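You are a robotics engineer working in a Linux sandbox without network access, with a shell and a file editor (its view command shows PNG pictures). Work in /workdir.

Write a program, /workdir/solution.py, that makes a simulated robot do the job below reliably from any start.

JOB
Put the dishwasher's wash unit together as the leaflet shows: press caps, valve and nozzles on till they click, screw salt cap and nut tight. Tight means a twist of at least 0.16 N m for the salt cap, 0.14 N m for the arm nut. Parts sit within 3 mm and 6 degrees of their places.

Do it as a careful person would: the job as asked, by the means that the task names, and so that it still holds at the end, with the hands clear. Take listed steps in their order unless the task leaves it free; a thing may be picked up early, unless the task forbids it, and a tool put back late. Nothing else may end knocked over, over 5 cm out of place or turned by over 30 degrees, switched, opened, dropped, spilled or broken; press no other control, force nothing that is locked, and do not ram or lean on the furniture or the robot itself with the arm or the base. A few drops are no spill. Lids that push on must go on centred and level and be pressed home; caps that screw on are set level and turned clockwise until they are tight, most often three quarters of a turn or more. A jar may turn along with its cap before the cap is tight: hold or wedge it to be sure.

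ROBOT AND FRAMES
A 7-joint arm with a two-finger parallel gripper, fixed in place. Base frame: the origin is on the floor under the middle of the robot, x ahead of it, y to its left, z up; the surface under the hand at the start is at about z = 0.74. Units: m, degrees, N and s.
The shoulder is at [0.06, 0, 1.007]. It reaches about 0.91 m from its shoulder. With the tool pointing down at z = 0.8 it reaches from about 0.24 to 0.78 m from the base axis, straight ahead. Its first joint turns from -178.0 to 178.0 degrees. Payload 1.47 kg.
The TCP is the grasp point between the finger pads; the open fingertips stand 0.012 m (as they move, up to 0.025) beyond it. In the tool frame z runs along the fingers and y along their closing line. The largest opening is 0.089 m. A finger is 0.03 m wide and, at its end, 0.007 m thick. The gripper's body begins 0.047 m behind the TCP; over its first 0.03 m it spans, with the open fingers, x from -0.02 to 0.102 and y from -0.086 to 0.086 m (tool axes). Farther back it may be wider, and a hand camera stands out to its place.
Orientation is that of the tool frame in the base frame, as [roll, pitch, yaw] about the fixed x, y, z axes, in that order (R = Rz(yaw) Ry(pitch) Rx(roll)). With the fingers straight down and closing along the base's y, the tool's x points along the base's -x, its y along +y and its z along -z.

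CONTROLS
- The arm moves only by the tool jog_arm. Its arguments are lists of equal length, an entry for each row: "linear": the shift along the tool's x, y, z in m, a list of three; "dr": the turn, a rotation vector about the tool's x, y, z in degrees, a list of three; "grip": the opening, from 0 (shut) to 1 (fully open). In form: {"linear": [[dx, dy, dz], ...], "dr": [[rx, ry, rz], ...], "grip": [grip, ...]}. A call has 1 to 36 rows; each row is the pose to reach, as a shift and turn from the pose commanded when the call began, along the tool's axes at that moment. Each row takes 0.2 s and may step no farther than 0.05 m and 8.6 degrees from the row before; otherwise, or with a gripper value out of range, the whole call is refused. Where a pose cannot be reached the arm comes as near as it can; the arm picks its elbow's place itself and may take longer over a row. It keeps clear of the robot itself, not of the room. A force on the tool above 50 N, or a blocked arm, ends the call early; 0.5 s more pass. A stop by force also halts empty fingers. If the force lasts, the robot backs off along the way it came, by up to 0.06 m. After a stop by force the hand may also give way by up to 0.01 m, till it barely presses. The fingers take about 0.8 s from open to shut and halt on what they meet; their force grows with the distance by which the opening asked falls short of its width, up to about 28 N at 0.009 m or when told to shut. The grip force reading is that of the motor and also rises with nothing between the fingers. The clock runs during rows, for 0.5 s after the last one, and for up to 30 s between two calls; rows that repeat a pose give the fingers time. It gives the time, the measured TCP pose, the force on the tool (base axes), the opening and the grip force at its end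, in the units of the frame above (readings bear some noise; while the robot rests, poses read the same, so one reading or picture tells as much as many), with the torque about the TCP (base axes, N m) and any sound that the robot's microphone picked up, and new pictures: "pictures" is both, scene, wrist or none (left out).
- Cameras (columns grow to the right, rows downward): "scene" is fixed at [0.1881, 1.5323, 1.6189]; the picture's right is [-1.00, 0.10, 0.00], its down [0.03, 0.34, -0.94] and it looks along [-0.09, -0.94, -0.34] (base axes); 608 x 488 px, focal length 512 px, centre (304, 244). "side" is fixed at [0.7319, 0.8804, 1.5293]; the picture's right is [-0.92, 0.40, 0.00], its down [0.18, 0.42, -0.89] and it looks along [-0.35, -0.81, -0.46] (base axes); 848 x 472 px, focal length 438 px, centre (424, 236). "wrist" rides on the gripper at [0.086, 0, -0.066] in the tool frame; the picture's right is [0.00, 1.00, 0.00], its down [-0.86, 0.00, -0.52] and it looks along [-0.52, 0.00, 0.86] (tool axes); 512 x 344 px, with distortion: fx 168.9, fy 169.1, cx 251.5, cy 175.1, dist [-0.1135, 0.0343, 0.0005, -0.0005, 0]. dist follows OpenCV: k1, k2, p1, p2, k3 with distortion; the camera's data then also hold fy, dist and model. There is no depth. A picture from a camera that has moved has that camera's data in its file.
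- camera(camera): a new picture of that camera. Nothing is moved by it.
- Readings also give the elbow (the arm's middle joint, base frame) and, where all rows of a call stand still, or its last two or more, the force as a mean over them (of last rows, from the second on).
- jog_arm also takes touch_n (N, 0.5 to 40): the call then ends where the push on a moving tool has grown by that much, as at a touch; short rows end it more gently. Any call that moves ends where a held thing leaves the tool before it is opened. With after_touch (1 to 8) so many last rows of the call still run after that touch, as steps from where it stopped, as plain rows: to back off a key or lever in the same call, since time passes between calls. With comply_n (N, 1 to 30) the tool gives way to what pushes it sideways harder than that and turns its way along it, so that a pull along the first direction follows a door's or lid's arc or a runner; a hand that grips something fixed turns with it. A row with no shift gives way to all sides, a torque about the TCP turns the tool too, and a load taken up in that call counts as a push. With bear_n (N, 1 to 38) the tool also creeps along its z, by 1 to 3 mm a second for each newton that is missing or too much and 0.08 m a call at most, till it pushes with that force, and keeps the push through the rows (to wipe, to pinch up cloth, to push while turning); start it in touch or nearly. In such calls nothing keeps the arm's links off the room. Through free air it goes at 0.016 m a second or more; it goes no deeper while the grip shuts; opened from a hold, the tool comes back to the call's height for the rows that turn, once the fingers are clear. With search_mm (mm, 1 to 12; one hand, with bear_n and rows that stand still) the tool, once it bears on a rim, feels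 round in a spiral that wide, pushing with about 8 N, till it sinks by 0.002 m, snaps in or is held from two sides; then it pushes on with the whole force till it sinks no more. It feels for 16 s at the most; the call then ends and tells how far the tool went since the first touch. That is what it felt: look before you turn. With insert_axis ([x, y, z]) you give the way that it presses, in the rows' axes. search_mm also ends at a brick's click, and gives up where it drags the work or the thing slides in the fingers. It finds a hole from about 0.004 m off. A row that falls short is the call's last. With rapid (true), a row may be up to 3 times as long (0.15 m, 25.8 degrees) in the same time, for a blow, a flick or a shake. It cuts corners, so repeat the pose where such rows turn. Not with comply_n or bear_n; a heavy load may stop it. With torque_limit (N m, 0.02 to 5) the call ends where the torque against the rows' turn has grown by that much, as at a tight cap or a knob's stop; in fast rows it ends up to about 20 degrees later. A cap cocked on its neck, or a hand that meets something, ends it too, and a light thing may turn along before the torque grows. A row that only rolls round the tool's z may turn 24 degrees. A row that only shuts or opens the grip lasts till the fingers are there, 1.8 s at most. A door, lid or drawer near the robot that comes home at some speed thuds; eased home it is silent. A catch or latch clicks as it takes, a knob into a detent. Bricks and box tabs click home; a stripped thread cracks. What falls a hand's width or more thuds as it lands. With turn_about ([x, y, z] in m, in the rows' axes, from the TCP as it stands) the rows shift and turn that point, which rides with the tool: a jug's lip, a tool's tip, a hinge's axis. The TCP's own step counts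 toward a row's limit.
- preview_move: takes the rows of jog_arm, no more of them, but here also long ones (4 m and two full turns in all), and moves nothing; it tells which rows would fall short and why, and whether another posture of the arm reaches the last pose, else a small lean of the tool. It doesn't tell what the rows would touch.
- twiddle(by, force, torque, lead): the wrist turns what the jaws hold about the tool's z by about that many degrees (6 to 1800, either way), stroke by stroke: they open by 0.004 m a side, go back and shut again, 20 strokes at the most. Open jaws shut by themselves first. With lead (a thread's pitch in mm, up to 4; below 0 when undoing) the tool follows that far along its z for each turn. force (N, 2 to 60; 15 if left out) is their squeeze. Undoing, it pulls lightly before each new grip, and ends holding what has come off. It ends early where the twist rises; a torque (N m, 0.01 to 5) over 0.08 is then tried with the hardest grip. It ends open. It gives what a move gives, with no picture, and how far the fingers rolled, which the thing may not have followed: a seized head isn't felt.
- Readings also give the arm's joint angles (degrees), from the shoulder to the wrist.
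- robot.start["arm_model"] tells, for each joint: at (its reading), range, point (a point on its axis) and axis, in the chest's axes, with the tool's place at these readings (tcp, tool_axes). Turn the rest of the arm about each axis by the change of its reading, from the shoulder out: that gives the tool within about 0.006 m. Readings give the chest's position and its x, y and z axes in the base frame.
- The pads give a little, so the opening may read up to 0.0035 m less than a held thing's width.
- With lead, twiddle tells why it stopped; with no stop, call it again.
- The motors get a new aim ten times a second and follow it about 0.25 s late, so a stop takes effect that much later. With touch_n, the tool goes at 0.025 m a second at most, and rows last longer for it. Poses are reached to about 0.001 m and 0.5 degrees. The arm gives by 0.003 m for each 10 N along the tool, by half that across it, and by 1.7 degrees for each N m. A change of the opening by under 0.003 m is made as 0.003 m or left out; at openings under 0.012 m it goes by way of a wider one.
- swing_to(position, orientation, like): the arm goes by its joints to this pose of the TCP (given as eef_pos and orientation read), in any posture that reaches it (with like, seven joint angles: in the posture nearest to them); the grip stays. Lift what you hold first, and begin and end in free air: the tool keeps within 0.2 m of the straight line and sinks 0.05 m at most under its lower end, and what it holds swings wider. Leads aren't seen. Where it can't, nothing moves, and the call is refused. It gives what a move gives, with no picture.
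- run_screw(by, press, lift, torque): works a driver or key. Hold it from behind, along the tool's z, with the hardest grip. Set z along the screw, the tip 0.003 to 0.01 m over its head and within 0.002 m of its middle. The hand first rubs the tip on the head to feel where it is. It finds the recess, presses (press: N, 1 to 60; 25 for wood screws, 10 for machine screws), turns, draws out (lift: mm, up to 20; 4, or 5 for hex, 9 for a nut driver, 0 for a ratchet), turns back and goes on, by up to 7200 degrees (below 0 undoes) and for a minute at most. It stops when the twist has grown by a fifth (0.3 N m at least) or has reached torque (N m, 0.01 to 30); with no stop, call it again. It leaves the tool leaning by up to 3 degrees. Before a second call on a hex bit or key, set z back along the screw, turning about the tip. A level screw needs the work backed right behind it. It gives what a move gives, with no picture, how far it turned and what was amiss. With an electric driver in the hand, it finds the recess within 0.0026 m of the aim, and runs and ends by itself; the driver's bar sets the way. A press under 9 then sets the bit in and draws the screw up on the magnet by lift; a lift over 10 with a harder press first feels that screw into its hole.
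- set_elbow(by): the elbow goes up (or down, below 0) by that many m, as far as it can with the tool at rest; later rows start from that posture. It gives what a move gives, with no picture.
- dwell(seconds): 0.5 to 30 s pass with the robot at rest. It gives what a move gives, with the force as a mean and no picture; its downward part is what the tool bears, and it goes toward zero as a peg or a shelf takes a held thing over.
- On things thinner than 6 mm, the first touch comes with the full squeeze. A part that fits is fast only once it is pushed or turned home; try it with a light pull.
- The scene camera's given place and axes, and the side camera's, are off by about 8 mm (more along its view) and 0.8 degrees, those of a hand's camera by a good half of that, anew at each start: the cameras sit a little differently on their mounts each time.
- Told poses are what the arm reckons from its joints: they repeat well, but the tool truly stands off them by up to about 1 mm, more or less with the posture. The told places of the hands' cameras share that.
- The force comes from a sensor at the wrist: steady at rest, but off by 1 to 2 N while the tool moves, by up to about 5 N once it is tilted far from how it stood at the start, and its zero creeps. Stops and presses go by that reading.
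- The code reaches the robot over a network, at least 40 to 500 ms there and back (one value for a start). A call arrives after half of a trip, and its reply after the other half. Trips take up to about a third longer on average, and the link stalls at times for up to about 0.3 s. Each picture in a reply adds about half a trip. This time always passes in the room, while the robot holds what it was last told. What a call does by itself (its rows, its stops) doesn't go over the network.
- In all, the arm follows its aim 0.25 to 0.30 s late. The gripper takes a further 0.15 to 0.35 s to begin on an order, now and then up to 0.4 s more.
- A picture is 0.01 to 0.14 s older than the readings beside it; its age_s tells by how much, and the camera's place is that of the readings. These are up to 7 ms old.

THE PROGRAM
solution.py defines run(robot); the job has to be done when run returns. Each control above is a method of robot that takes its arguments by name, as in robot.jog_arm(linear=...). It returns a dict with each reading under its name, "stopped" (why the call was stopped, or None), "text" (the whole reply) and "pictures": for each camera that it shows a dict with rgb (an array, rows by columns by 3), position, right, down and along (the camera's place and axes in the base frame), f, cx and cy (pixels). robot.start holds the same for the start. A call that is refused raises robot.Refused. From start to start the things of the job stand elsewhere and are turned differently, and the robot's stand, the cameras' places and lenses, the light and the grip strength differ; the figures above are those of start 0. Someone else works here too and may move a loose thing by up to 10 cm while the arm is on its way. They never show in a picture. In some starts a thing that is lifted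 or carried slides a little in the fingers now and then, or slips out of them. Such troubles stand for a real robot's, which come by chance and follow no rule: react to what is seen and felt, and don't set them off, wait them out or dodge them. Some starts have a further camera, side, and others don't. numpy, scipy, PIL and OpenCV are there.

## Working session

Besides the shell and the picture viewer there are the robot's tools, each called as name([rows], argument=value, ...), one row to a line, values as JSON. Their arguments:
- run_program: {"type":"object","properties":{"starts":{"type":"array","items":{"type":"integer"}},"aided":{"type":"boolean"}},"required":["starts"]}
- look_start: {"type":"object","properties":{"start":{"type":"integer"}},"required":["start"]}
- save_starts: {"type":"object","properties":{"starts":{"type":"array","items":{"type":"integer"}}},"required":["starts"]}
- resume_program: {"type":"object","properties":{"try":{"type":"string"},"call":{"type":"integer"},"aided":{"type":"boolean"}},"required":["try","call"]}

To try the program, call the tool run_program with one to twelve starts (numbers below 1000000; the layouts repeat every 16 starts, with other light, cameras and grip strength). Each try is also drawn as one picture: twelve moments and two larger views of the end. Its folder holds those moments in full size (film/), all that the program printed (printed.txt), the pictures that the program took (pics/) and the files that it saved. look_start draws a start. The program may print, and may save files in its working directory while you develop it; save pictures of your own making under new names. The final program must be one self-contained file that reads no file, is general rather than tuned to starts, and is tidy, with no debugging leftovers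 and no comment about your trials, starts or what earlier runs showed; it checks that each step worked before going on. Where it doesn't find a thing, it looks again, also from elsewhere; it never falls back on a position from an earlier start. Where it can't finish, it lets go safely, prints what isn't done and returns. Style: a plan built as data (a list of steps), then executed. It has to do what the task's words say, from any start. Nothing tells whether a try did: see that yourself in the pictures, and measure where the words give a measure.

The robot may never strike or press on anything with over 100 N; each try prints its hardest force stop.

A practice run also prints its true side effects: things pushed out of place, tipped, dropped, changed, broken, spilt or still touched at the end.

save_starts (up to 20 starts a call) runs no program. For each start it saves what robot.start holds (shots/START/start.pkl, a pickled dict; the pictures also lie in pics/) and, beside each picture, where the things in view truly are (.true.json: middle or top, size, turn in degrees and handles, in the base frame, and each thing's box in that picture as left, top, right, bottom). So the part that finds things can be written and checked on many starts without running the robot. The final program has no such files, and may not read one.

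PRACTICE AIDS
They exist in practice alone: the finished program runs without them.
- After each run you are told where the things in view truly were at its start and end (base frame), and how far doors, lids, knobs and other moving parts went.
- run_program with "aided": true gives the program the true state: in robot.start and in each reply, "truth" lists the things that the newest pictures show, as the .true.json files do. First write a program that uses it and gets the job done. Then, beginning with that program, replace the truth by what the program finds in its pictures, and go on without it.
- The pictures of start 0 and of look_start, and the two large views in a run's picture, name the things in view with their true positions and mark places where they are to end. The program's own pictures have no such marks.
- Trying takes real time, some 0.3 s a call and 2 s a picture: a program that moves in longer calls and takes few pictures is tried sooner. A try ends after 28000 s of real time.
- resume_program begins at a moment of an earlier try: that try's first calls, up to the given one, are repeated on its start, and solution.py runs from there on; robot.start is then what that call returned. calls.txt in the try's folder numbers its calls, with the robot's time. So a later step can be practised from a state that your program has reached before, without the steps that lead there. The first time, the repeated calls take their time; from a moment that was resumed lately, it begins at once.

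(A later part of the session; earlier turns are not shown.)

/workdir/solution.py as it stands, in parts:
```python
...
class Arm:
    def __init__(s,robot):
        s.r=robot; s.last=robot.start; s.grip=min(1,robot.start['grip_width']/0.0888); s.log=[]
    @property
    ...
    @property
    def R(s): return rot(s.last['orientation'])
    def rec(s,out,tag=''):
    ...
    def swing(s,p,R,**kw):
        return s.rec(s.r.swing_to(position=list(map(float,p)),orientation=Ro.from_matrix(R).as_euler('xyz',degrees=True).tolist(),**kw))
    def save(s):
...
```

run_program(starts=[0,1,6,7,9,13], aided=true)

```text
start 0: the program ran to its end; ended at 60 s after 23 calls; force stops 0; side effects: none; picture: runs/006_start0/film.png
truly, at the start (base frame, m): wash unit base middle [0.498, -0.148, 0.8], turned 92.0 degrees; fine filter middle [0.33, 0.218, 0.76], turned -82.0 degrees; coarse filter middle [0.341, 0.133, 0.767], turned -82.0 degrees; sump sieve middle [0.531, 0.22, 0.755], turned -82.0 degrees; drain rotor middle [0.423, 0.236, 0.756], turned -82.0 degrees; float middle [0.435, 0.078, 0.754], turned -82.0 degrees; salt strainer middle [0.662, -0.522, 0.753], turned 114.0 degrees; feed tower middle [0.511, -0.464, 0.765], turned 85.0 degrees; bearing ring middle [0.47, -0.535, 0.749], turned -90.0 degrees; bare spray arm middle [0.445, -0.385, 0.755], turned 0.0 degrees; drain cover middle [0.434, 0.156, 0.759], turned -82.0 degrees; check valve middle [0.361, 0.065, 0.757], turned -82.0 degrees; float cap middle [0.518, 0.097, 0.751], turned -82.0 degrees; salt cap middle [0.545, -0.54, 0.759], turned -90.0 degrees; arm nut middle [0.41, -0.54, 0.753], turned -90.0 degrees; nozzle middle [0.399, -0.476, 0.753], turned 31.0 degrees
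truly, at the end (base frame, m): wash unit base middle [0.498, -0.148, 0.8], turned 92.0 degrees; fine filter middle [0.33, 0.218, 0.76], turned -82.0 degrees; coarse filter middle [0.341, 0.133, 0.767], turned -82.0 degrees; sump sieve middle [0.531, 0.22, 0.755], turned -82.0 degrees; drain rotor middle [0.423, 0.236, 0.756], turned -82.0 degrees; float middle [0.435, 0.078, 0.754], turned -82.0 degrees; salt strainer middle [0.662, -0.522, 0.753], turned 114.0 degrees; feed tower middle [0.511, -0.464, 0.765], turned 85.0 degrees; bearing ring middle [0.47, -0.535, 0.749], turned -90.0 degrees; bare spray arm middle [0.445, -0.385, 0.755], turned 0.0 degrees; drain cover middle [0.434, 0.156, 0.759], turned -82.0 degrees; check valve middle [0.361, 0.065, 0.757], turned -82.0 degrees; float cap middle [0.518, 0.097, 0.751], turned -82.0 degrees; salt cap middle [0.545, -0.54, 0.759], turned -90.0 degrees; arm nut middle [0.41, -0.54, 0.753], turned -90.0 degrees; nozzle middle [0.399, -0.476, 0.753], turned 31.0 degrees

start 1: the program ran to its end; ended at 54 s after 23 calls; force stops 0; side effects: none; picture: runs/006_start1/film.png
truly, at the start (base frame, m): wash unit base middle [0.366, 0.468, 0.8], turned -128.0 degrees; fine filter middle [-0.018, 0.661, 0.76], turned -39.0 degrees; coarse filter middle [0.048, 0.607, 0.767], turned -39.0 degrees; sump sieve middle [0.128, 0.8, 0.755], turned -39.0 degrees; drain rotor middle [0.038, 0.737, 0.756], turned -39.0 degrees; float middle [0.155, 0.63, 0.754], turned -39.0 degrees; salt strainer middle [0.749, 0.317, 0.753], turned 162.0 degrees; feed tower middle [0.556, 0.413, 0.761], turned 27.0 degrees; bearing ring middle [0.64, 0.166, 0.749], turned -45.0 degrees; bare spray arm middle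 [0.516, 0.255, 0.755], turned 45.0 degrees; drain cover middle [0.1, 0.687, 0.759], turned -39.0 degrees; check valve middle [0.109, 0.57, 0.757], turned -39.0 degrees; float cap middle [0.202, 0.701, 0.751], turned -39.0 degrees; salt cap middle [0.685, 0.24, 0.759], turned 66.0 degrees; arm nut middle [0.601, 0.12, 0.753], turned -45.0 degrees; nozzle middle [0.585, 0.17, 0.753], turned -152.0 degrees
truly, at the end (base frame, m): wash unit base middle [0.366, 0.468, 0.8], turned -128.0 degrees; fine filter middle [-0.018, 0.661, 0.76], turned -39.0 degrees; coarse filter middle [0.048, 0.607, 0.767], turned -39.0 degrees; sump sieve middle [0.128, 0.8, 0.755], turned -39.0 degrees; drain rotor middle [0.038, 0.737, 0.756], turned -39.0 degrees; float middle [0.155, 0.63, 0.754], turned -39.0 degrees; salt strainer middle [0.749, 0.317, 0.753], turned 162.0 degrees; feed tower middle [0.556, 0.413, 0.761], turned 27.0 degrees; bearing ring middle [0.64, 0.166, 0.749], turned -45.0 degrees; bare spray arm middle [0.516, 0.255, 0.755], turned 45.0 degrees; drain cover middle [0.1, 0.687, 0.759], turned -39.0 degrees; check valve middle [0.109, 0.57, 0.757], turned -39.0 degrees; float cap middle [0.202, 0.701, 0.751], turned -39.0 degrees; salt cap middle [0.685, 0.24, 0.759], turned 66.0 degrees; arm nut middle [0.601, 0.12, 0.753], turned -45.0 degrees; nozzle middle [0.585, 0.17, 0.753], turned -152.0 degrees

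start 6: the program ran to its end; ended at 62 s after 23 calls; force stops 0; side effects: none; picture: runs/006_start6/film.png
truly, at the start (base frame, m): wash unit base middle [0.433, 0.425, 0.8], turned -159.0 degrees; fine filter middle [0.088, 0.617, 0.76], turned -38.0 degrees; coarse filter middle [0.156, 0.566, 0.767], turned -38.0 degrees; sump sieve middle [0.23, 0.761, 0.755], turned -38.0 degrees; drain rotor middle [0.142, 0.696, 0.756], turned -38.0 degrees; float middle [0.261, 0.591, 0.754], turned -38.0 degrees; salt strainer middle [0.714, 0.283, 0.757], turned -112.0 degrees; feed tower middle [0.658, 0.226, 0.765], turned -45.0 degrees; bearing ring middle [0.711, 0.166, 0.749], turned -45.0 degrees; bare spray arm middle [0.587, 0.255, 0.755], turned 45.0 degrees; drain cover middle [0.206, 0.647, 0.759], turned -38.0 degrees; check valve middle [0.217, 0.531, 0.757], turned -38.0 degrees; salt cap middle [0.817, 0.332, 0.755], turned -101.0 degrees; arm nut middle [0.672, 0.12, 0.753], turned -45.0 degrees; nozzle middle [0.613, 0.206, 0.753], turned 60.0 degrees; nozzle middle [0.576, 0.159, 0.753], turned -45.0 degrees
truly, at the end (base frame, m): wash unit base middle [0.433, 0.425, 0.8], turned -159.0 degrees; fine filter middle [0.088, 0.617, 0.76], turned -38.0 degrees; coarse filter middle [0.156, 0.566, 0.767], turned -38.0 degrees; sump sieve middle [0.23, 0.761, 0.755], turned -38.0 degrees; drain rotor middle [0.142, 0.696, 0.756], turned -38.0 degrees; float middle [0.261, 0.591, 0.754], turned -38.0 degrees; salt strainer middle [0.714, 0.283, 0.757], turned -112.0 degrees; feed tower middle [0.658, 0.226, 0.765], turned -45.0 degrees; bearing ring middle [0.711, 0.166, 0.749], turned -45.0 degrees; bare spray arm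 middle [0.587, 0.255, 0.755], turned 45.0 degrees; drain cover middle [0.206, 0.647, 0.759], turned -38.0 degrees; check valve middle [0.217, 0.531, 0.757], turned -38.0 degrees; float cap middle [0.307, 0.664, 0.751], turned -38.0 degrees; salt cap middle [0.817, 0.332, 0.755], turned -101.0 degrees; arm nut middle [0.672, 0.12, 0.753], turned -45.0 degrees; nozzle middle [0.613, 0.206, 0.753], turned 60.0 degrees

start 7: the program ran to its end; ended at 54 s after 23 calls; force stops 0; side effects: none; picture: runs/006_start7/film.png
truly, at the start (base frame, m): wash unit base middle [0.481, 0.409, 0.8], turned -108.0 degrees; fine filter middle [0.117, 0.578, 0.76], turned -41.0 degrees; coarse filter middle [0.181, 0.522, 0.767], turned -41.0 degrees; sump sieve middle [0.267, 0.712, 0.755], turned -41.0 degrees; drain rotor middle [0.175, 0.653, 0.756], turned -41.0 degrees; float middle [0.288, 0.542, 0.754], turned -41.0 degrees; salt strainer middle [0.852, 0.295, 0.753], turned 78.0 degrees; feed tower middle [0.754, 0.243, 0.765], turned 136.0 degrees; bearing ring middle [0.717, 0.142, 0.749], turned -44.0 degrees; bare spray arm middle [0.622, 0.219, 0.755], turned 45.0 degrees; drain cover middle [0.236, 0.6, 0.759], turned -41.0 degrees; check valve middle [0.24, 0.484, 0.757], turned -41.0 degrees; float cap middle [0.338, 0.611, 0.751], turned -41.0 degrees; salt cap middle [0.803, 0.18, 0.759], turned -45.0 degrees; arm nut middle [0.707, 0.085, 0.753], turned -45.0 degrees; parts tray middle [0.235, 0.608, 0.746], turned -41.0 degrees
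truly, at the end (base frame, m): wash unit base middle [0.481, 0.409, 0.8], turned -108.0 degrees; fine filter middle [0.117, 0.578, 0.76], turned -41.0 degrees; coarse filter middle [0.181, 0.522, 0.767], turned -41.0 degrees; sump sieve middle [0.267, 0.712, 0.755], turned -41.0 degrees; drain rotor middle [0.175, 0.653, 0.756], turned -41.0 degrees; float middle [0.288, 0.542, 0.754], turned -41.0 degrees; salt strainer middle [0.852, 0.295, 0.753], turned 78.0 degrees; feed tower middle [0.754, 0.243, 0.765], turned 136.0 degrees; bearing ring middle [0.717, 0.142, 0.749], turned -44.0 degrees; bare spray arm middle [0.622, 0.219, 0.755], turned 45.0 degrees; drain cover middle [0.236, 0.6, 0.759], turned -41.0 degrees; check valve middle [0.24, 0.484, 0.757], turned -41.0 degrees; float cap middle [0.338, 0.611, 0.751], turned -41.0 degrees; salt cap middle [0.803, 0.18, 0.759], turned -45.0 degrees; arm nut middle [0.707, 0.085, 0.753], turned -45.0 degrees; nozzle middle [0.658, 0.142, 0.753], turned -45.0 degrees

start 9: the program ran to its end; ended at 54 s after 23 calls; force stops 0; side effects: none; picture: runs/006_start9/film.png
truly, at the start (base frame, m): wash unit base middle [0.467, 0.497, 0.8], turned 47.0 degrees; fine filter middle [0.025, 0.662, 0.76], turned -36.0 degrees; coarse filter middle [0.095, 0.612, 0.767], turned -36.0 degrees; sump sieve middle [0.162, 0.81, 0.755], turned -36.0 degrees; drain rotor middle [0.077, 0.742, 0.756], turned -36.0 degrees; float middle [0.199, 0.642, 0.754], turned -36.0 degrees; salt strainer middle [0.697, 0.303, 0.757], turned 20.0 degrees; feed tower middle [0.58, 0.405, 0.761], turned 56.0 degrees; bearing ring middle [0.675, 0.202, 0.749], turned -45.0 degrees; bare spray arm middle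 [0.551, 0.29, 0.755], turned 45.0 degrees; drain cover middle [0.142, 0.695, 0.759], turned -36.0 degrees; check valve middle [0.157, 0.58, 0.757], turned -36.0 degrees; salt cap middle [0.629, 0.262, 0.759], turned -102.0 degrees; arm nut middle [0.636, 0.156, 0.753], turned -45.0 degrees; nozzle middle [0.565, 0.18, 0.753], turned 41.0 degrees; nozzle middle [0.612, 0.188, 0.753], turned 46.0 degrees
truly, at the end (base frame, m): wash unit base middle [0.467, 0.497, 0.8], turned 47.0 degrees; fine filter middle [0.025, 0.662, 0.76], turned -36.0 degrees; coarse filter middle [0.095, 0.612, 0.767], turned -36.0 degrees; sump sieve middle [0.162, 0.81, 0.755], turned -36.0 degrees; drain rotor middle [0.077, 0.742, 0.756], turned -36.0 degrees; float middle [0.199, 0.642, 0.754], turned -36.0 degrees; salt strainer middle [0.697, 0.303, 0.757], turned 20.0 degrees; feed tower middle [0.58, 0.405, 0.761], turned 56.0 degrees; bearing ring middle [0.675, 0.202, 0.749], turned -45.0 degrees; bare spray arm middle [0.551, 0.29, 0.755], turned 45.0 degrees; drain cover middle [0.142, 0.695, 0.759], turned -36.0 degrees; check valve middle [0.157, 0.58, 0.757], turned -36.0 degrees; float cap middle [0.242, 0.716, 0.751], turned -36.0 degrees; salt cap middle [0.629, 0.262, 0.759], turned -102.0 degrees; arm nut middle [0.636, 0.156, 0.753], turned -45.0 degrees; nozzle middle [0.565, 0.18, 0.753], turned 41.0 degrees

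start 13: the program ran to its end; ended at 56 s after 23 calls; force stops 0; side effects: none; picture: runs/006_start13/film.png
truly, at the start (base frame, m): wash unit base middle [0.463, 0.426, 0.8], turned -50.0 degrees; fine filter middle [0.081, 0.608, 0.76], turned -39.0 degrees; coarse filter middle [0.147, 0.554, 0.767], turned -39.0 degrees; sump sieve middle [0.227, 0.747, 0.755], turned -39.0 degrees; drain rotor middle [0.137, 0.685, 0.756], turned -39.0 degrees; float middle [0.253, 0.577, 0.754], turned -39.0 degrees; salt strainer middle [0.637, 0.332, 0.753], turned 113.0 degrees; feed tower middle [0.754, 0.236, 0.765], turned -71.0 degrees; bearing ring middle [0.746, 0.131, 0.749], turned -45.0 degrees; bare spray arm middle [0.622, 0.219, 0.755], turned 45.0 degrees; drain cover middle [0.199, 0.634, 0.759], turned -39.0 degrees; check valve middle [0.207, 0.518, 0.757], turned -39.0 degrees; float cap middle [0.301, 0.648, 0.751], turned -39.0 degrees; salt cap middle [0.824, 0.327, 0.755], turned -78.0 degrees; arm nut middle [0.707, 0.085, 0.753], turned -45.0 degrees; nozzle middle [0.658, 0.142, 0.753], turned -45.0 degrees
truly, at the end (base frame, m): wash unit base middle [0.463, 0.426, 0.8], turned -50.0 degrees; fine filter middle [0.081, 0.608, 0.76], turned -39.0 degrees; coarse filter middle [0.147, 0.554, 0.767], turned -39.0 degrees; sump sieve middle [0.227, 0.747, 0.755], turned -39.0 degrees; drain rotor middle [0.137, 0.685, 0.756], turned -39.0 degrees; float middle [0.253, 0.577, 0.754], turned -39.0 degrees; salt strainer middle [0.637, 0.332, 0.753], turned 113.0 degrees; feed tower middle [0.754, 0.236, 0.765], turned -71.0 degrees; bearing ring middle [0.746, 0.131, 0.749], turned -45.0 degrees; bare spray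 arm middle [0.622, 0.219, 0.755], turned 45.0 degrees; drain cover middle [0.199, 0.634, 0.759], turned -39.0 degrees; check valve middle [0.207, 0.518, 0.757], turned -39.0 degrees; float cap middle [0.301, 0.648, 0.751], turned -39.0 degrees; salt cap middle [0.824, 0.327, 0.755], turned -78.0 degrees; arm nut middle [0.707, 0.085, 0.753], turned -45.0 degrees; nozzle middle [0.658, 0.142, 0.753], turned -45.0 degrees
```

```bash
cd /workdir
python - <<'E'
import pickle,cv2,numpy as np
ims=[]
for s,idx in ((0,(2,6,10)),(7,(1,5,11)),(9,(2,7,14)),(13,(3,10,17))):
    L=pickle.load(open(f'runs/006_start{s}/log.pkl','rb'))
    ims.append(np.hstack([L[i]['pictures']['wrist']['rgb'][:,:,::-1] for i in idx]))
cv2.imwrite('pics/a.png',np.vstack(ims))
E
```

```text
(no output)
```

View /workdir/pics/a.png

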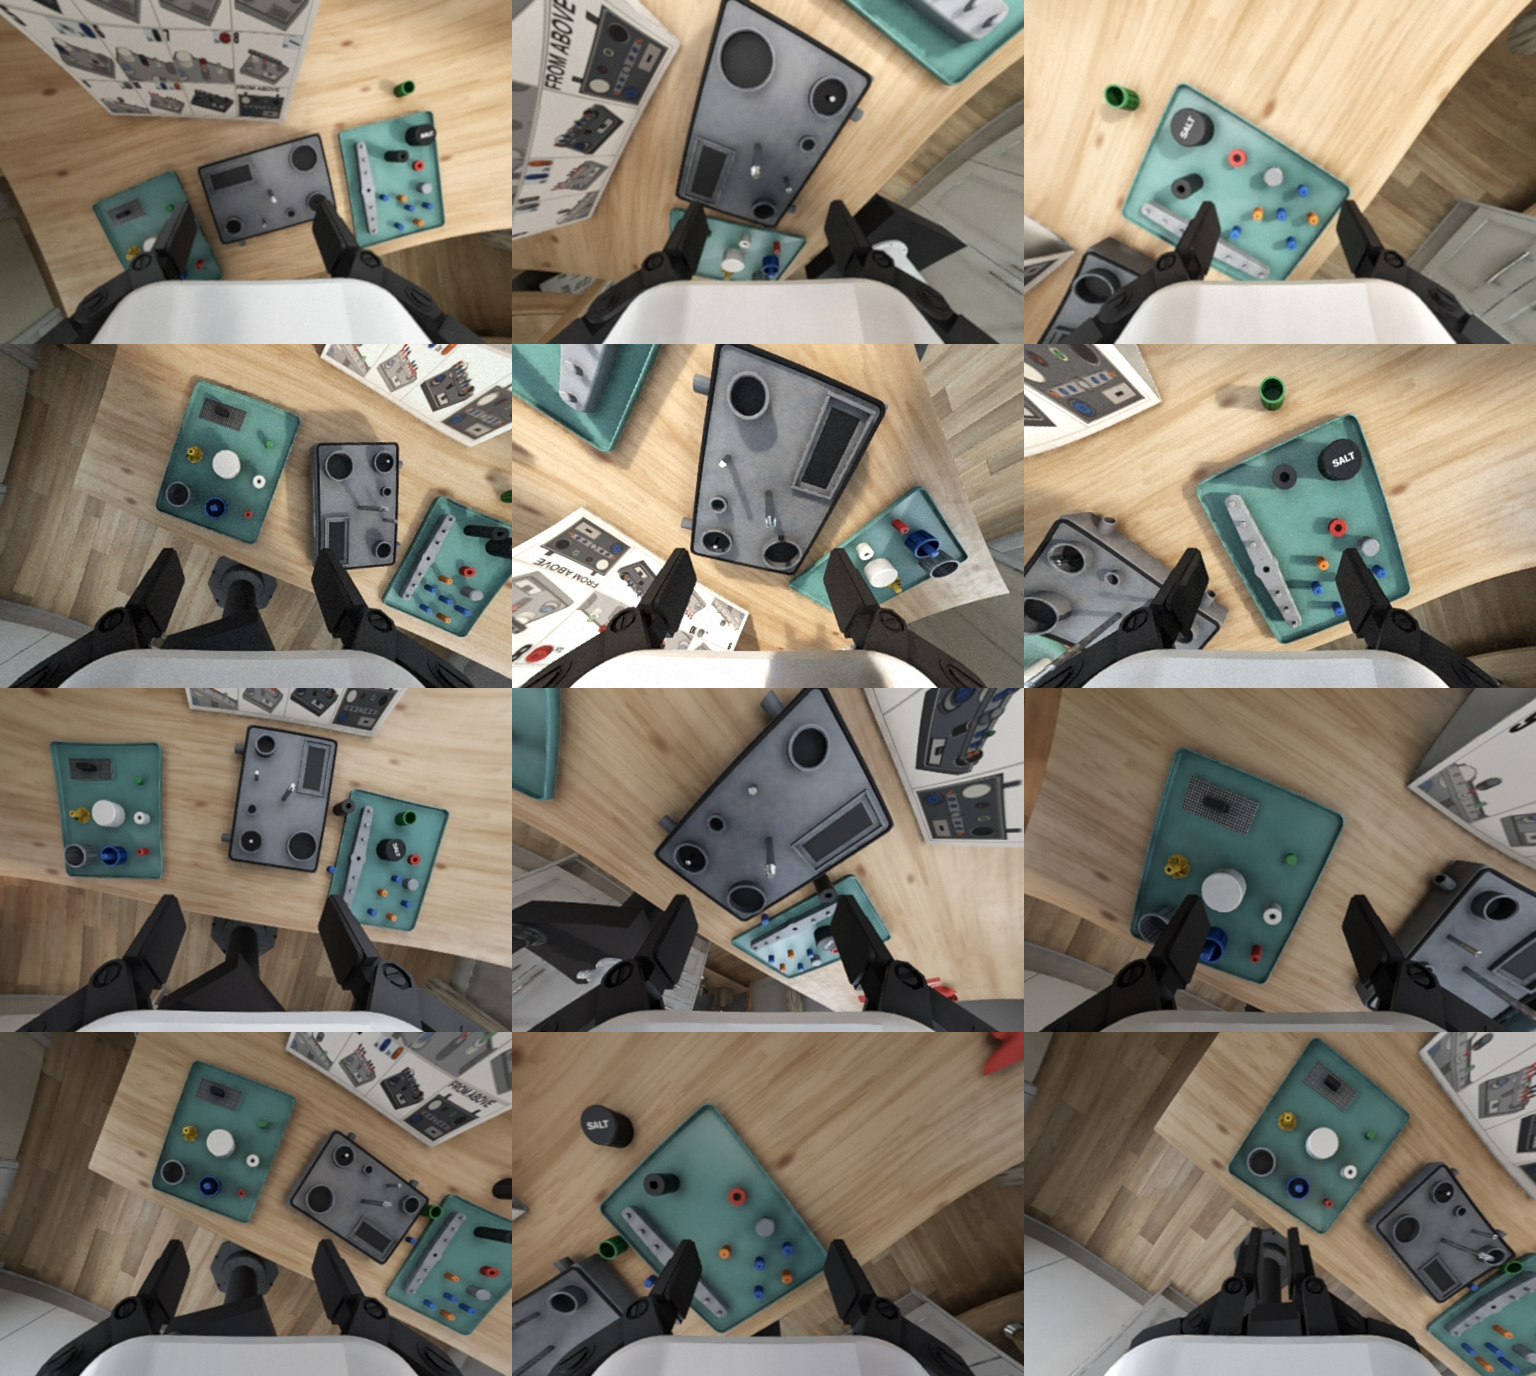

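```bash
cd /workdir; mkdir -p src; cat > src/00_head.py <<'E'
"""Puts the dishwasher's wash unit together as its leaflet shows.

All things are found in the hand camera's pictures by fitting their known outlines. The camera's mount is
calibrated on the unit's base first. Then PLAN is worked through: each part is looked at, taken, checked in the
fingers, set on its seat by feel, pressed or screwed home, and checked in its place.

Lengths are metres and angles degrees, except in the tables of shapes and seats, which are in millimetres.
"""
import re
from dataclasses import dataclass, field

import cv2
import numpy as np
from scipy import ndimage
from scipy.spatial.transform import Rotation

MM = 0.001
UP = np.array([0.0, 0.0, 1.0])
TABLE_Z = 0.74
SHOULDER = np.array([0.06, 0.0, 1.007])
CAMERA = np.array([0.086, 0.0, -0.066])
FULL_OPENING = 0.0888


# ---------------------------------------------------------------------------------------------------- geometry

def unit(v):
    return v / (np.linalg.norm(v, axis=-1, keepdims=True) + 1e-12)


def turn(axis, degrees):
    return Rotation.from_rotvec(np.asarray(axis, float) * degrees, degrees=True).as_matrix()


def wrap(degrees, period=360.0):
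    return (degrees + period / 2) % period - period / 2


def heading(v):
    return np.degrees(np.arctan2(v[1], v[0]))


def level(degrees):
    """The level unit vector with this heading."""
    return turn(UP, degrees)[:, 0]


def azimuth(point):
    return heading(point - SHOULDER)


def at_height(point, z):
    return np.array([point[0], point[1], z])


def apart(a, b):
    """The level distance of two points."""
    return float(np.hypot(a[0] - b[0], a[1] - b[1]))


@dataclass(frozen=True, eq=False)
class Pose:
    p: np.ndarray
    R: np.ndarray = field(default_factory=lambda: np.eye(3))

    def __call__(self, points):
        return np.asarray(points) @ self.R.T + self.p

    def __matmul__(self, other):
        return Pose(self(other.p), self.R @ other.R)

    def local(self, points):
        return (np.asarray(points) - self.p) @ self.R

    def inverse(self):
        return Pose(-self.p @ self.R, self.R.T)

    def moved(self, shift):
        return Pose(self.p + shift, self.R)

    def nudged(self, twist):
        """Shifted by twist[:3] and turned about its own origin by twist[3:] (radians), in the outer frame."""
        return Pose(self.p + twist[:3], Rotation.from_rotvec(twist[3:]).as_matrix() @ self.R)

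    def turned(self, axis, degrees, about):
        R = turn(axis, degrees)
        return Pose(about + R @ (self.p - about), R @ self.R)

    @property
    def yaw(self):
        return heading(self.R[:, 0])

    @property
    def lean(self):
        """The angle between its z axis and the vertical."""
        return float(np.degrees(np.arccos(np.clip(self.R[2, 2], -1, 1))))


def standing(point, yaw=0.0):
    return Pose(np.asarray(point, float), turn(UP, yaw))


def fingertip(opening):
    """How far the fingertips stand beyond the TCP; the fingers swing on links."""
    return np.sqrt(0.0547 ** 2 - (0.035 - (FULL_OPENING - opening) / 2) ** 2) - 0.030

E
cat > src/10_shapes.py <<'E'

# ------------------------------------------------------------------------------------------------------ shapes

def circle(r, z, x=0, y=0, outside=0):
    """An edge on an upward face; outside is +1 where it is brighter outside, -1 where darker, 0 where unknown."""
    a = np.linspace(0, 2 * np.pi, int(np.clip(2.5 * r, 16, 48)), endpoint=False)
    points = np.c_[x + r * np.cos(a), y + r * np.sin(a), z + 0 * a]
    return points * MM, np.c_[np.sin(a), -np.cos(a), 0 * a], np.full(len(a), outside)


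def polygon(corners, z, outside=0, spacing=5, trim=2):
    """Straight edges on an upward face, the corners given clockwise."""
    points, tangents = [], []
    for a, b in zip(corners, corners[1:] + corners[:1]):
        a, b = np.array([*a, z], float), np.array([*b, z], float)
        length = np.linalg.norm(b - a)
        along = np.linspace(trim, length - trim, max(2, int(length / spacing)))
        points.append(a + along[:, None] * unit(b - a))
        tangents.append(np.tile(unit(b - a), (len(along), 1)))
    points = np.vstack(points)
    return points * MM, np.vstack(tangents), np.full(len(points), outside)


def rectangle(length, width, z, x=0, y=0, **style):
    a, b = length / 2, width / 2
    return polygon([(x - a, y + b), (x + a, y + b), (x + a, y - b), (x - a, y - b)], z, **style)


def drum(r, z0, z1, x=0, y=0):
    return np.array([r, z0, z1, x, y]) * MM


def block(length, width, z0, z1, x=0, y=0):
    """A box as its middle and its half sizes."""
    return np.array([[x, y, (z0 + z1) / 2], [length / 2, width / 2, (z1 - z0) / 2]]) * MM


@dataclass(frozen=True, eq=False)
class Shape:
    """A thing in its own frame, z up from its foot: solid drums and blocks, and the edges that show on it."""
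    drums: tuple = ()
    blocks: tuple = ()
    edges: tuple = ()
    outlined: tuple = ()

    def outline(self, eye):
        """The points, tangents and brightness signs of the edges that show from the eye."""
        found = [edge for edge in self.edges if eye[2] > edge[0][0, 2]]
        for r, z0, z1, x, y in self.outlined:
            for z, outward in ((z1, 1), (z0, -1)):
                points, tangents, signs = circle(r / MM, z / MM, x / MM, y / MM)
                in_front = ((eye - points) * (points - [x, y, z])).sum(1) > 0
                shown = in_front | (outward * (eye[2] - z) > 0)
                found.append((points[shown], tangents[shown], signs[shown]))
            distance = apart(eye, (x, y))
            if distance > 1.5 * r:
                heights = np.linspace(z0, z1, int((z1 - z0) / 0.003) + 2)[1:-1, None]
                for side in (1, -1):
                    rim = r * level(heading(eye - [x, y, 0]) + side * np.degrees(np.arccos(r / distance)))
                    found.append((rim + [x, y, 0] + heights * UP, np.tile(UP, (len(heights), 1)),
                                  np.zeros(len(heights))))
        return [np.concatenate(column) for column in zip(*found)]

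    def hides(self, eye, points, margin):
        """Which points lie behind its solids, these grown by the margin, as seen from the eye."""
        rays = points - eye + 1e-9
        spans = []
        for r, z0, z1, x, y in self.drums:
            a, b = (rays[:, :2] ** 2).sum(1), rays[:, :2] @ (eye[:2] - [x, y])
            square = b * b - a * (apart(eye, (x, y)) ** 2 - (r + margin) ** 2)
            root = np.sqrt(np.maximum(square, 0))
            ends = (np.array([[z0 - margin], [z1 + margin]]) - eye[2]) / rays[:, 2]
            spans.append((np.maximum((-b - root) / a, ends.min(0)), np.minimum((-b + root) / a, ends.max(0))))
        for middle, half in self.blocks:
            ends = (np.array([middle - half - margin, middle + half + margin])[:, None] - eye) / rays
            spans.append((ends.min(0).max(1), ends.max(0).min(1)))
        hidden = np.zeros(len(points), bool)
        for enter, leave in spans:
            hidden |= (enter < leave) & (enter < 1) & (leave > 0)
        return hidden

    def distance(self, points):
        """How far the points are from its solids; below 0 inside."""
        nearest = np.full(points.shape[:-1], np.inf)
        outside = [np.stack([np.hypot(points[..., 0] - x, points[..., 1] - y) - r,
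                             abs(points[..., 2] - (z0 + z1) / 2) - (z1 - z0) / 2], -1)
                   for r, z0, z1, x, y in self.drums]
        outside += [abs(points - middle) - half for middle, half in self.blocks]
        for d in outside:
            nearest = np.minimum(nearest, np.linalg.norm(np.maximum(d, 0), axis=-1) + np.minimum(d.max(-1), 0))
        return nearest


def round_shape(*drums, edges=()):
    return Shape(drums=drums, edges=edges, outlined=drums)


DECK = 40
DRAIN, SOCKET, FLOAT_POST, SALT_NECK = (-94, 52), (-32, 60), (30, 60), (96, 52)
FILTER_WELL, RECESS, SPINDLE = (-88, -50), (72, -52), (0, 0)
WELLS = ((DRAIN, 20.5, 23.5, 10), (SOCKET, 8.4, 11.5, 8), (SALT_NECK, 17, 20.5, 13), (FILTER_WELL, 27.3, 30.5, 12))
SPIGOTS = (-109, -77, -45, 45, 77, 109)

BASE = Shape(
    drums=(drum(5, DECK, DECK + 79), drum(4, DECK, DECK + 34, *FLOAT_POST), drum(3, DECK, DECK + 24, *DRAIN),
           *(drum(outer, DECK, DECK + rim, *at) for at, _, outer, rim in WELLS)),
    blocks=(block(280, 190, 0, DECK), block(16, 20, 12, 28, -94, 105), block(16, 20, 12, 28, 94, 105)),
    edges=(*(circle(inner, DECK + rim, *at, outside=1) for at, inner, _, rim in WELLS),
           rectangle(88, 36, DECK + 0.2, *RECESS, outside=1),
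           rectangle(269, 179, DECK + 2, outside=-1, trim=10)))

E
cat > src/20_vision.py <<'E'

# ---------------------------------------------------------------------------------------------------- pictures

@dataclass(eq=False)
class Body:
    shape: Shape
    pose: Pose


def sample(image, uv, how=cv2.INTER_LINEAR):
    uv = np.atleast_2d(uv.astype(np.float32))
    grid = uv if uv.ndim == 3 else uv[None]
    values = cv2.remap(image, grid[..., 0], grid[..., 1], how, borderMode=cv2.BORDER_REPLICATE)
    return values if uv.ndim == 3 else values[0]


class Picture:
    """A picture of the hand camera, with the tool's pose and the part of it that the hand leaves free."""

    def __init__(self, reply, mount):
        shot = reply["pictures"]["wrist"]
        self.image = cv2.GaussianBlur(shot["rgb"].astype(np.float32), (0, 0), 0.6)
        self.told = Pose(np.array(shot["position"]), np.column_stack([shot["right"], shot["down"], shot["along"]]))
        self.focal = np.array([shot["f"], shot.get("fy", shot["f"])])
        self.centre = np.array([shot["cx"], shot["cy"]]) - 0.5
        self.distortion = shot.get("dist", np.zeros(5))
        self.tool = tool_pose(reply)
        self.opening = reply["grip_width"]
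        self.remount(mount)

    def remount(self, mount):
        self.camera = self.told @ mount
        self.free = np.zeros(self.image.shape[:2], np.uint8)
        self.free[4:262, 4:-4] = 1
        tip, inner = fingertip(self.opening), self.opening / 2
        for side in (1, -1):
            finger = [(x, side * y, z) for x in (-0.017, 0.017)
                      for y, z in ((inner - 0.001, tip + 0.002), (inner + 0.010, tip + 0.002),
                                   (inner - 0.001, tip - 0.04), (inner + 0.018, tip - 0.04))]
            link = [(x, side * y, z) for x in (-0.02, 0.022)
                    for y, z in ((inner - 0.001, tip - 0.036), (inner + 0.034, tip - 0.036),
                                 (0.01, -0.047), (inner + 0.05, -0.047))]
            for corners in (finger, link):
                hull = cv2.convexHull(self.project(self.tool(corners)).astype(np.int32))
                cv2.fillConvexPoly(self.free, hull, 0)

    def project(self, points):
        local = self.camera.local(points)
        depth = np.maximum(local[..., 2], 1e-3)
        x, y = np.clip(local[..., 0] / depth, -4, 4), np.clip(local[..., 1] / depth, -4, 4)
        k1, k2, p1, p2, k3 = self.distortion
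        r2 = x * x + y * y
        gain = 1 + r2 * (k1 + r2 * (k2 + r2 * k3))
        bent = np.stack([x * gain + 2 * p1 * x * y + p2 * (r2 + 2 * x * x),
                         y * gain + p1 * (r2 + 2 * y * y) + 2 * p2 * x * y], -1)
        return self.centre + self.focal * bent

    def shows(self, points, blockers=(), margin=0.0015):
        """Which points are in the picture, and hidden neither by the hand nor by the blockers."""
        shown = sample(self.free, self.project(points), cv2.INTER_NEAREST) > 0
        for other in blockers:
            hidden = other.shape.hides(other.pose.local(self.camera.p), other.pose.local(points).reshape(-1, 3), margin)
            shown &= ~hidden.reshape(shown.shape)
        return shown

    def colours(self, points):
        return sample(self.image, self.project(points))

    def outline(self, body, blockers=()):
        """The body's edges as they should show here: points, pixels, pixel normals and brightness signs."""
        eye = body.pose.local(self.camera.p)
        points, tangents, signs = body.shape.outline(eye)
        placed = body.pose(points)
        shown = self.shows(placed, blockers) & ~body.shape.hides(eye, points, -0.0003)
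        placed, tangents = placed[shown], tangents[shown] @ body.pose.R.T
        pixels = self.project(placed)
        along = unit(self.project(placed + 1e-4 * tangents) - pixels)
        return placed, pixels, np.c_[along[:, 1], -along[:, 0]], signs[shown]

    def edge_offsets(self, pixels, normals, signs, reach):
        """How far along each normal the best edge lies (pixels), and how strong it is."""
        steps = np.arange(-reach - 1, reach + 1.01, 0.25)
        line = pixels[:, None] + steps[None, :, None] * normals[:, None]
        across = normals[:, None, ::-1] * [0.8, -0.8]
        profile = sum(sample(self.image, line + k * across, cv2.INTER_CUBIC) for k in (-1, 0, 1)) / 3
        slope = profile[:, 4:] - profile[:, :-4]
        steps = steps[2:-2]
        strength = np.where(signs[:, None] == 0, np.sqrt((slope ** 2).mean(2)), slope.mean(2) * signs[:, None])
        before, here, after = strength[:, :-2], strength[:, 1:-1], strength[:, 2:]
        peaks = np.where((here >= before) & (here > after), here, 0)
        best = (peaks * np.exp(-(steps[1:-1] / reach) ** 2)).argmax(1)
        rows = np.arange(len(best))
        a, b, c = before[rows, best], here[rows, best], after[rows, best]
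        return steps[best + 1] + 0.125 * np.clip((a - c) / (a - 2 * b + c - 1e-6), -1, 1), peaks[rows, best]


def tool_pose(reply):
    return Pose(np.array(reply["eef_pos"], float),
                Rotation.from_euler("xyz", reply["orientation"], degrees=True).as_matrix())


# ---------------------------------------------------------------------------------------------- fitting outlines

WEAKEST_EDGE = 3.0
EDGE_NOISE = 0.5
LOOSE, FIXED = 1.0, 1e-6


def edge_equations(picture, body, blockers, reach):
    """Weighted equations on the shift of the body's edge points: points, gradients, misses; and the counts."""
    points, pixels, normals, signs = picture.outline(body, blockers)
    if len(points) == 0:
        return points, points, np.zeros(0), np.zeros(2)
    offsets, strength = picture.edge_offsets(pixels, normals, signs, reach)
    gradients = np.column_stack([((picture.project(points + 1e-5 * axis) - pixels) * normals).sum(1) / 1e-5
                                 for axis in np.eye(3)])
    trust = np.clip(strength / WEAKEST_EDGE - 0.7, 0, 1) / (1 + (offsets / (0.35 * reach)) ** 2)
    weight = np.sqrt(trust) / EDGE_NOISE
    matched = (strength > WEAKEST_EDGE) & (abs(offsets) < 0.9)
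    return points, gradients * weight[:, None], offsets * weight, np.array([matched.sum(), len(points)])


def fit(body, pictures, spread, blockers=(), reaches=(4, 3, 2, 1.5, 1.5)):
    """Moves the body onto its edges. spread tells how far it may shift and turn along the base frame's axes.

    Returns the body, the share of its edge points that match, and their number."""
    start, twist = body.pose, np.zeros(6)
    prior = np.diag(1 / np.asarray(spread, float) ** 2)
    counts = np.zeros(2)
    for reach in reaches:
        normal, right, counts = prior.copy(), -prior @ twist, np.zeros(2)
        for picture in pictures:
            points, gradients, misses, count = edge_equations(picture, body, blockers, reach)
            rows = np.c_[gradients, np.cross(points - body.pose.p, gradients)]
            normal += rows.T @ rows
            right += rows.T @ misses
            counts += count
        twist += np.linalg.solve(normal, right)
        body = Body(body.shape, start.nudged(twist))
    return body, counts[0] / max(counts[1], 1), int(counts[1])


def calibrate(base, pictures, mount):
    """Fits the base's place on the table together with the camera's mount, from pictures at several wrist turns."""
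    prior = np.diag(1 / np.array([LOOSE, LOOSE, 0.0003, FIXED, FIXED, LOOSE] + [0.01] * 3 + [0.02] * 3) ** 2)
    start, twist = base.pose, np.zeros(12)
    counts = np.zeros(2)
    for reach in (9, 7, 5, 4, 3, 2, 2, 1.5, 1.5):
        normal, right, counts = prior.copy(), -prior @ twist, np.zeros(2)
        for picture in pictures:
            points, gradients, misses, count = edge_equations(picture, base, (), reach)
            axes = picture.told.R
            rows = np.c_[gradients, np.cross(points - base.pose.p, gradients),
                         -gradients @ axes, -np.cross(points - picture.camera.p, gradients) @ axes]
            normal += rows.T @ rows
            right += rows.T @ misses
            counts += count
        twist += np.linalg.solve(normal, right)
        base = Body(base.shape, start.nudged(twist[:6]))
        for picture in pictures:
            picture.remount(mount.nudged(twist[6:]))
    return base, mount.nudged(twist[6:]), counts[0] / max(counts[1], 1)

E
cat > build.sh <<'E'
#!/bin/bash
# build.sh [extra files appended]
cd /workdir; cat src/*.py > dev/sol.py; cat src/*.py "$@" > solution.py
E
chmod +x build.sh; ./build.sh
cat > dev/data.py <<'E'
import pickle,glob,json,sys
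sys.path.insert(0,'/workdir/dev')
from sol import *
np.set_printoptions(precision=2,suppress=True,linewidth=170)
def truth(s):
    d={}
    for f in glob.glob(f'/workdir/shots/{s%16}/pics/*.true.json'):
        for t in json.load(open(f))['things']: d[(t['name'],tuple(t['centre']))]=t
    return list(d.values())
def true_base(s):
    t=[t for t in truth(s) if t['name']=='wash unit base'][0]
    return Body(BASE,standing(at_height(t['centre'],.74)-.01*level(t['yaw']+90),t['yaw']))
def load(path):
    L=[l for l in pickle.load(open(path,'rb')) if l['tag']!='start']
    P=[Picture(l,Pose(np.zeros(3))) for l in L]
    for p,l in zip(P,L): p.tag=l['tag']
    return P
def draw(p,bodies,k=2,blockers=()):
    im=cv2.resize(p.image[:,:,::-1].clip(0,255).astype(np.uint8),None,fx=k,fy=k,interpolation=2)
    cs,_=cv2.findContours(cv2.resize(p.free,None,fx=k,fy=k),cv2.RETR_LIST,1);cv2.drawContours(im,cs,-1,(255,255,0),1)
    for b in bodies:
        for u,v in p.outline(b,blockers)[1]: cv2.circle(im,(int(round((u+.5)*k-.5)),int(round((v+.5)*k-.5))),0 if k<4 else 1,(255,0,255),-1)
    return im
SETS=[(int(f.split('start')[1].split('/')[0]),f) for f in sorted(glob.glob('/workdir/runs/006_*/log.pkl'))]
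E
cat > dev/t1.py <<'E'
from data import *
import time
ims=[];gas=[]
for s,f in SETS:
    P=load(f);cal=[p for p in P if p.tag=='cal'];t=time.time()
    b0=true_base(s)
    b,m,q=calibrate(b0,cal,Pose(np.zeros(3)))
    print(s,round(q,2),(b.pose.p-b0.pose.p)*1e3,round(b.pose.yaw-b0.pose.yaw,2),m.p*1e3,Rotation.from_matrix(m.R).as_rotvec()*1e3,round(time.time()-t,2))
    for p in cal:
        bb,q,n=fit(b,[p],[1,1,1e-6,1e-6,1e-6,1]);print('    ',(bb.pose.p-b.pose.p)*1e3,round(bb.pose.yaw-b.pose.yaw,2),round(q,2),n,end='')
        g=Body(Shape(edges=BASE.edges[-1:]),b.pose);pts,px,nn,sg=p.outline(g,[]);off,st=p.edge_offsets(px,nn,sg,3)
        loc=b.pose.local(pts);out=np.where((abs(loc[:,0])>.134)[:,None],np.c_[np.sign(loc[:,0]),0*sg,0*sg],np.c_[0*sg,np.sign(loc[:,1]),0*sg])@b.pose.R.T
        sc=((p.project(pts+out*1e-3)-px)*nn).sum(1);ray=pts-p.camera.p
        gas.append(np.c_[(ray*out).sum(1)/-ray[:,2],off/sc,0*sg+s][st>4])
    print()
    for p in P: p.remount(m)
    if s in(0,13): ims.append(np.hstack([draw(cal[0],[b]),draw(P[-1],[b])]))
g=np.vstack(gas)
for a in np.arange(-.6,1.4,.2): 
    k=(g[:,0]>a)&(g[:,0]<a+.2);print(round(a+.1,1),k.sum(),[round(float(np.median(g[k&(g[:,2]==s),1])),2) for s,_ in SETS if (k&(g[:,2]==s)).any()])
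cv2.imwrite('/workdir/pics/a.png',np.vstack(ims))
E
cd dev; python t1.py
```

```text
0 0.82 [ 0.56  0.66 -0.03] 0.68 [ -3.78   4.45 -15.68] [-2.43  9.83 -3.67] 0.1
     [-0.04 -0.16  0.  ] 0.12 0.84 377     [ 0.13 -0.01 -0.  ] -0.09 0.83 366     [-0.15 -0.13 -0.  ] 0.0 0.81 377     [ 0.08  0.22 -0.  ] -0.08 0.8 371
1 0.75 [ 0.76  0.58 -0.01] 0.79 [ 1.4  -1.26 -3.79] [ -8.48  -3.02 -18.56] 0.1
     [-0.14  0.12  0.  ] 0.08 0.73 383     [ 0.15  0.14 -0.  ] 0.06 0.76 379     [ 0.2  -0.13 -0.  ] -0.02 0.78 379     [-0.12 -0.14  0.  ] -0.07 0.71 376
13 0.78 [-1.09 -0.99 -0.01] 0.23 [-0.4   1.28 -7.76] [-6.61  4.53 -9.78] 0.09
     [ 0.14 -0.26 -0.  ] -0.03 0.74 374     [-0.13  0.01  0.  ] 0.06 0.78 383     [ 0.06  0.01 -0.  ] 0.05 0.79 375     [ 0.07  0.17 -0.  ] -0.05 0.76 380
6 0.78 [ 0.34  0.45 -0.02] -0.44 [ 1.29  8.95 -3.92] [-1.89 -2.    1.1 ] 0.09
     [0.02 0.08 0.  ] 0.04 0.78 376     [ 0.08  0.13 -0.  ] 0.03 0.8 374     [ 0.21 -0.24 -0.  ] -0.02 0.81 375     [-0.27  0.05 -0.  ] -0.0 0.7 358
7 0.76 [-0.12 -0.47 -0.  ] -0.37 [ 3.39  4.67 -3.  ] [ 0.51 -5.31  3.81] 0.09
     [ 0.05 -0.13 -0.  ] -0.01 0.72 378     [-0.08 -0.01 -0.  ] 0.06 0.75 371     [ 0.04  0.09 -0.  ] -0.05 0.75 370     [ 0.06 -0.05 -0.  ] -0.01 0.79 377
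9 0.77 [-0.34  0.23 -0.  ] -0.55 [1.88 3.53 2.58] [ -5.42 -14.     5.24] 0.09
     [-0.16  0.13 -0.  ] -0.01 0.76 374     [ 0.08 -0.1  -0.  ] -0.08 0.78 371     [-0.02  0.08  0.  ] -0.01 0.75 383     [ 0.06 -0.06 -0.  ] 0.06 0.78 374
-0.5 0 []
-0.3 0 []
-0.1 106 [-0.07, -0.2]
0.1 778 [-0.37, -0.41, -0.29, -0.37, -0.34, -0.15]
0.3 936 [-0.26, -0.05, -0.26, -0.3, -0.16, -0.19]
0.5 475 [-0.32, -0.61, -0.59]
0.7 908 [-0.73, -0.72, -0.76, -0.9, -0.71, -0.8]
0.9 733 [-0.95, -0.74, -0.73, -1.33, -1.4, -0.51]
1.1 129 [-0.77, -0.84]
1.3 0 []
```

```bash
cd /workdir
cd dev; cat > t2.py <<'E'
from data import *
import sol
sets=SETS+[(96,'/workdir/runs/004_start96/log.pkl')]
D=[(s,[p for p in load(f) if p.tag in('cal','base','basec')]) for s,f in sets]
G=[[*at,DECK+rim,inner] for at,inner,_,rim in WELLS]+[[*RECESS,DECK+.2,0],[0,0,DECK+1,0]]+[[*at,DECK+rim,o] for at,inner,o,rim in WELLS]
G=np.array(G,float)
def edges(G):
    return [circle(g[3],g[2],g[0],g[1],1) for g in G[:4]]+[rectangle(88+2*G[4,3],36+2*G[4,3],G[4,2],*G[4,:2],outside=1),rectangle(269+2*G[5,3],179+2*G[5,3],G[5,2],*G[5,:2],outside=-1,trim=10)]+[circle(g[3],g[2],g[0],g[1],-1) for g in G[6:]]
for it in range(6):
    E=edges(G);sh=Shape(BASE.drums,BASE.blocks,tuple(E[:6]));A=[[] for _ in G]
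    for s,cal in D:
        for p in cal:p.remount(Pose(np.zeros(3)))
        b,m,q=calibrate(Body(sh,true_base(s).pose),cal,Pose(np.zeros(3)))
        for i,e in enumerate(E):
            for p in cal:
                pts,g,mi,c=edge_equations(p,Body(Shape(BASE.drums,BASE.blocks,(e,)),b.pose),(),1.5)
                loc=b.pose.local(pts)-[*G[i,:2]*MM,0];loc[:,2]=0
                if i in(4,5):
                    h=(44+G[4,3] if i==4 else 134.5+G[5,3])*MM-1e-4
                    out=np.where((abs(loc[:,0])>h)[:,None],np.sign(loc)*[1,0,0],np.sign(loc)*[0,1,0])
                else: out=unit(loc)
                gl=g@b.pose.R;A[i].append(np.c_[gl,(gl*out).sum(1),mi*1e3])
    for i in range(len(G)):
        a=np.vstack(A[i]);d=np.linalg.lstsq(a[:,:4],a[:,4],rcond=None)[0];G[i]+=d*1.3
    G[:,2]-=G[4,2]-40.2;G[:,:2]-=G[5,:2]
    print(round(q,2),end=' ')
print(G)
E
python t2.py
cat > t3.py <<'E'
from data import *
R={'fine filter':(24.5,25.5,0),'coarse filter':(0,5,0),'drain rotor':(4.5,6,0),'float':(6,11,0),'salt strainer':(14.3,15.2,0),'feed tower':(8,13,0),'bearing ring':(7,11,0),'drain cover':(0,22,0),'check valve':(4.8,6.5,0),'float cap':(0,5,0),'salt cap':(19,23,0),'arm nut':(0,11,0),'nozzle':(3,6,0),'bare spray arm':(8,14,-9),'sump sieve':(12,22,-20)}
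rows={}
an=np.linspace(0,6.28,24);U=np.c_[np.cos(an),np.sin(an),0*an]
for s,f in SETS:
    P=load(f);cal=[p for p in P if p.tag=='cal']
    b,m,q=calibrate(true_base(s),cal,Pose(np.zeros(3)))
    for p in P:p.remount(m)
    deck=b.pose(np.array([(x,y,40) for x in range(-60,120,10) for y in(-12,20,30)])*MM)
    w=np.median(np.vstack([p.colours(deck) for p in cal]),0);print(s,w);w=w/w.mean()
    for t in truth(s):
        if t['name'] not in R: continue
        r0,r1,dz=R[t['name']];c=at_height(t['centre'],t['foot_top_z'][1]+dz*MM)
        pts=np.vstack([c+U*r*MM for r in np.linspace(r0,r1,3)]);bg=at_height(c,.744)+U*(t['size'][1]/2+.015)
        v=[]
        for p in P:
            if p.tag[:4]=='tray' and p.shows(pts).all() and apart(p.camera.p,c)<.2:
                k=np.median(p.colours(pts),0)/w+8;g=np.median(p.colours(bg),0)/w+8
                v.append([*np.log([k[0]/k[1],k[2]/k[1],k.max()/g[1],g[0]/g[1],g[2]/g[1]]),k.max()])
        if v: rows.setdefault(t['name'],[]).extend(v)
for k,v in rows.items():
    v=np.array(v);print(f'{k:15s}',len(v),v.min(0),v.max(0))
E
python t3.py
```

```text
0.7 0.9 0.96 0.98 0.98 0.98 [[-94.1   52.1   50.32  20.48]
 [-32.06  60.19  48.15   8.25]
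 [ 96.18  52.11  53.24  16.89]
 [-88.08 -50.05  52.24  27.24]
 [ 72.26 -52.15  40.2   -0.08]
 [  0.     0.    40.41  -1.26]
 [-94.18  52.08  50.87  23.89]
 [-32.01  60.08  48.74  11.73]
 [ 96.26  52.17  53.59  20.68]
 [-88.18 -50.2   52.66  30.93]]
0 [91.6  94.21 96.67]
1 [119.53 127.33 142.4 ]
13 [83.42 85.67 89.6 ]
6 [82.96 85.67 86.66]
7 [124.68 125.81 127.25]
9 [ 97.99 103.24 111.9 ]
fine filter     17 [-0.15 -0.03 -0.11 -0.36 -0.1  83.68] [  0.01   0.07   0.32  -0.25   0.02 174.98]
coarse filter   12 [ -0.46   0.34   0.17  -0.39  -0.1  128.64] [ -0.2    0.56   0.58  -0.12   0.02 209.59]
sump sieve      13 [-0.02 -0.07 -0.39 -0.26 -0.1  62.54] [  0.06   0.     0.09  -0.13  -0.02 139.  ]
drain rotor     24 [  0.11  -0.91   0.27  -0.39  -0.13 109.29] [  0.2   -0.56   0.59  -0.22  -0.01 252.57]
float           18 [  0.    -0.11   0.39  -0.34  -0.12 184.1 ] [  0.06  -0.03   0.73  -0.15  -0.04 275.02]
salt strainer   9 [-0.47 -0.48 -0.63 -0.31 -0.25 97.76] [ -0.29  -0.31   0.08   0.19  -0.07 174.66]
feed tower      15 [-0.05 -0.05 -0.96 -0.3  -0.28 52.85] [  0.06   0.03  -0.26   0.21   0.01 108.02]
bearing ring    24 [  0.62  -0.13   0.05  -0.34  -0.1  143.15] [  1.    -0.06   0.3   -0.09  -0.04 241.13]
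bare spray arm  18 [ -0.04  -0.05   0.08  -0.34  -0.09 130.49] [  0.04   0.04   0.42  -0.07  -0.03 240.67]
drain cover     15 [  0.01  -0.11   0.54  -0.34  -0.12 164.97] [  0.06  -0.02   0.7   -0.17  -0.02 283.2 ]
check valve     13 [  0.49  -0.11  -0.02  -0.33  -0.1  112.84] [  0.9   -0.03   0.38  -0.04  -0.01 184.04]
float cap       13 [ -0.63  -0.5   -0.26  -0.35  -0.11 104.05] [ -0.35  -0.34   0.12  -0.06  -0.06 199.34]
salt cap        11 [-0.04 -0.05 -0.87 -0.35 -0.24 48.84] [  0.06   0.03  -0.42   0.19  -0.05 105.79]
arm nut         19 [ -0.04  -0.04   0.02  -0.36  -0.1  118.32] [  0.04   0.04   0.25  -0.05  -0.04 233.3 ]
nozzle          23 [ -0.45  -0.62  -0.02  -0.35  -0.1  136.65] [  0.53   0.49   0.69  -0.09   0.04 262.21]
```

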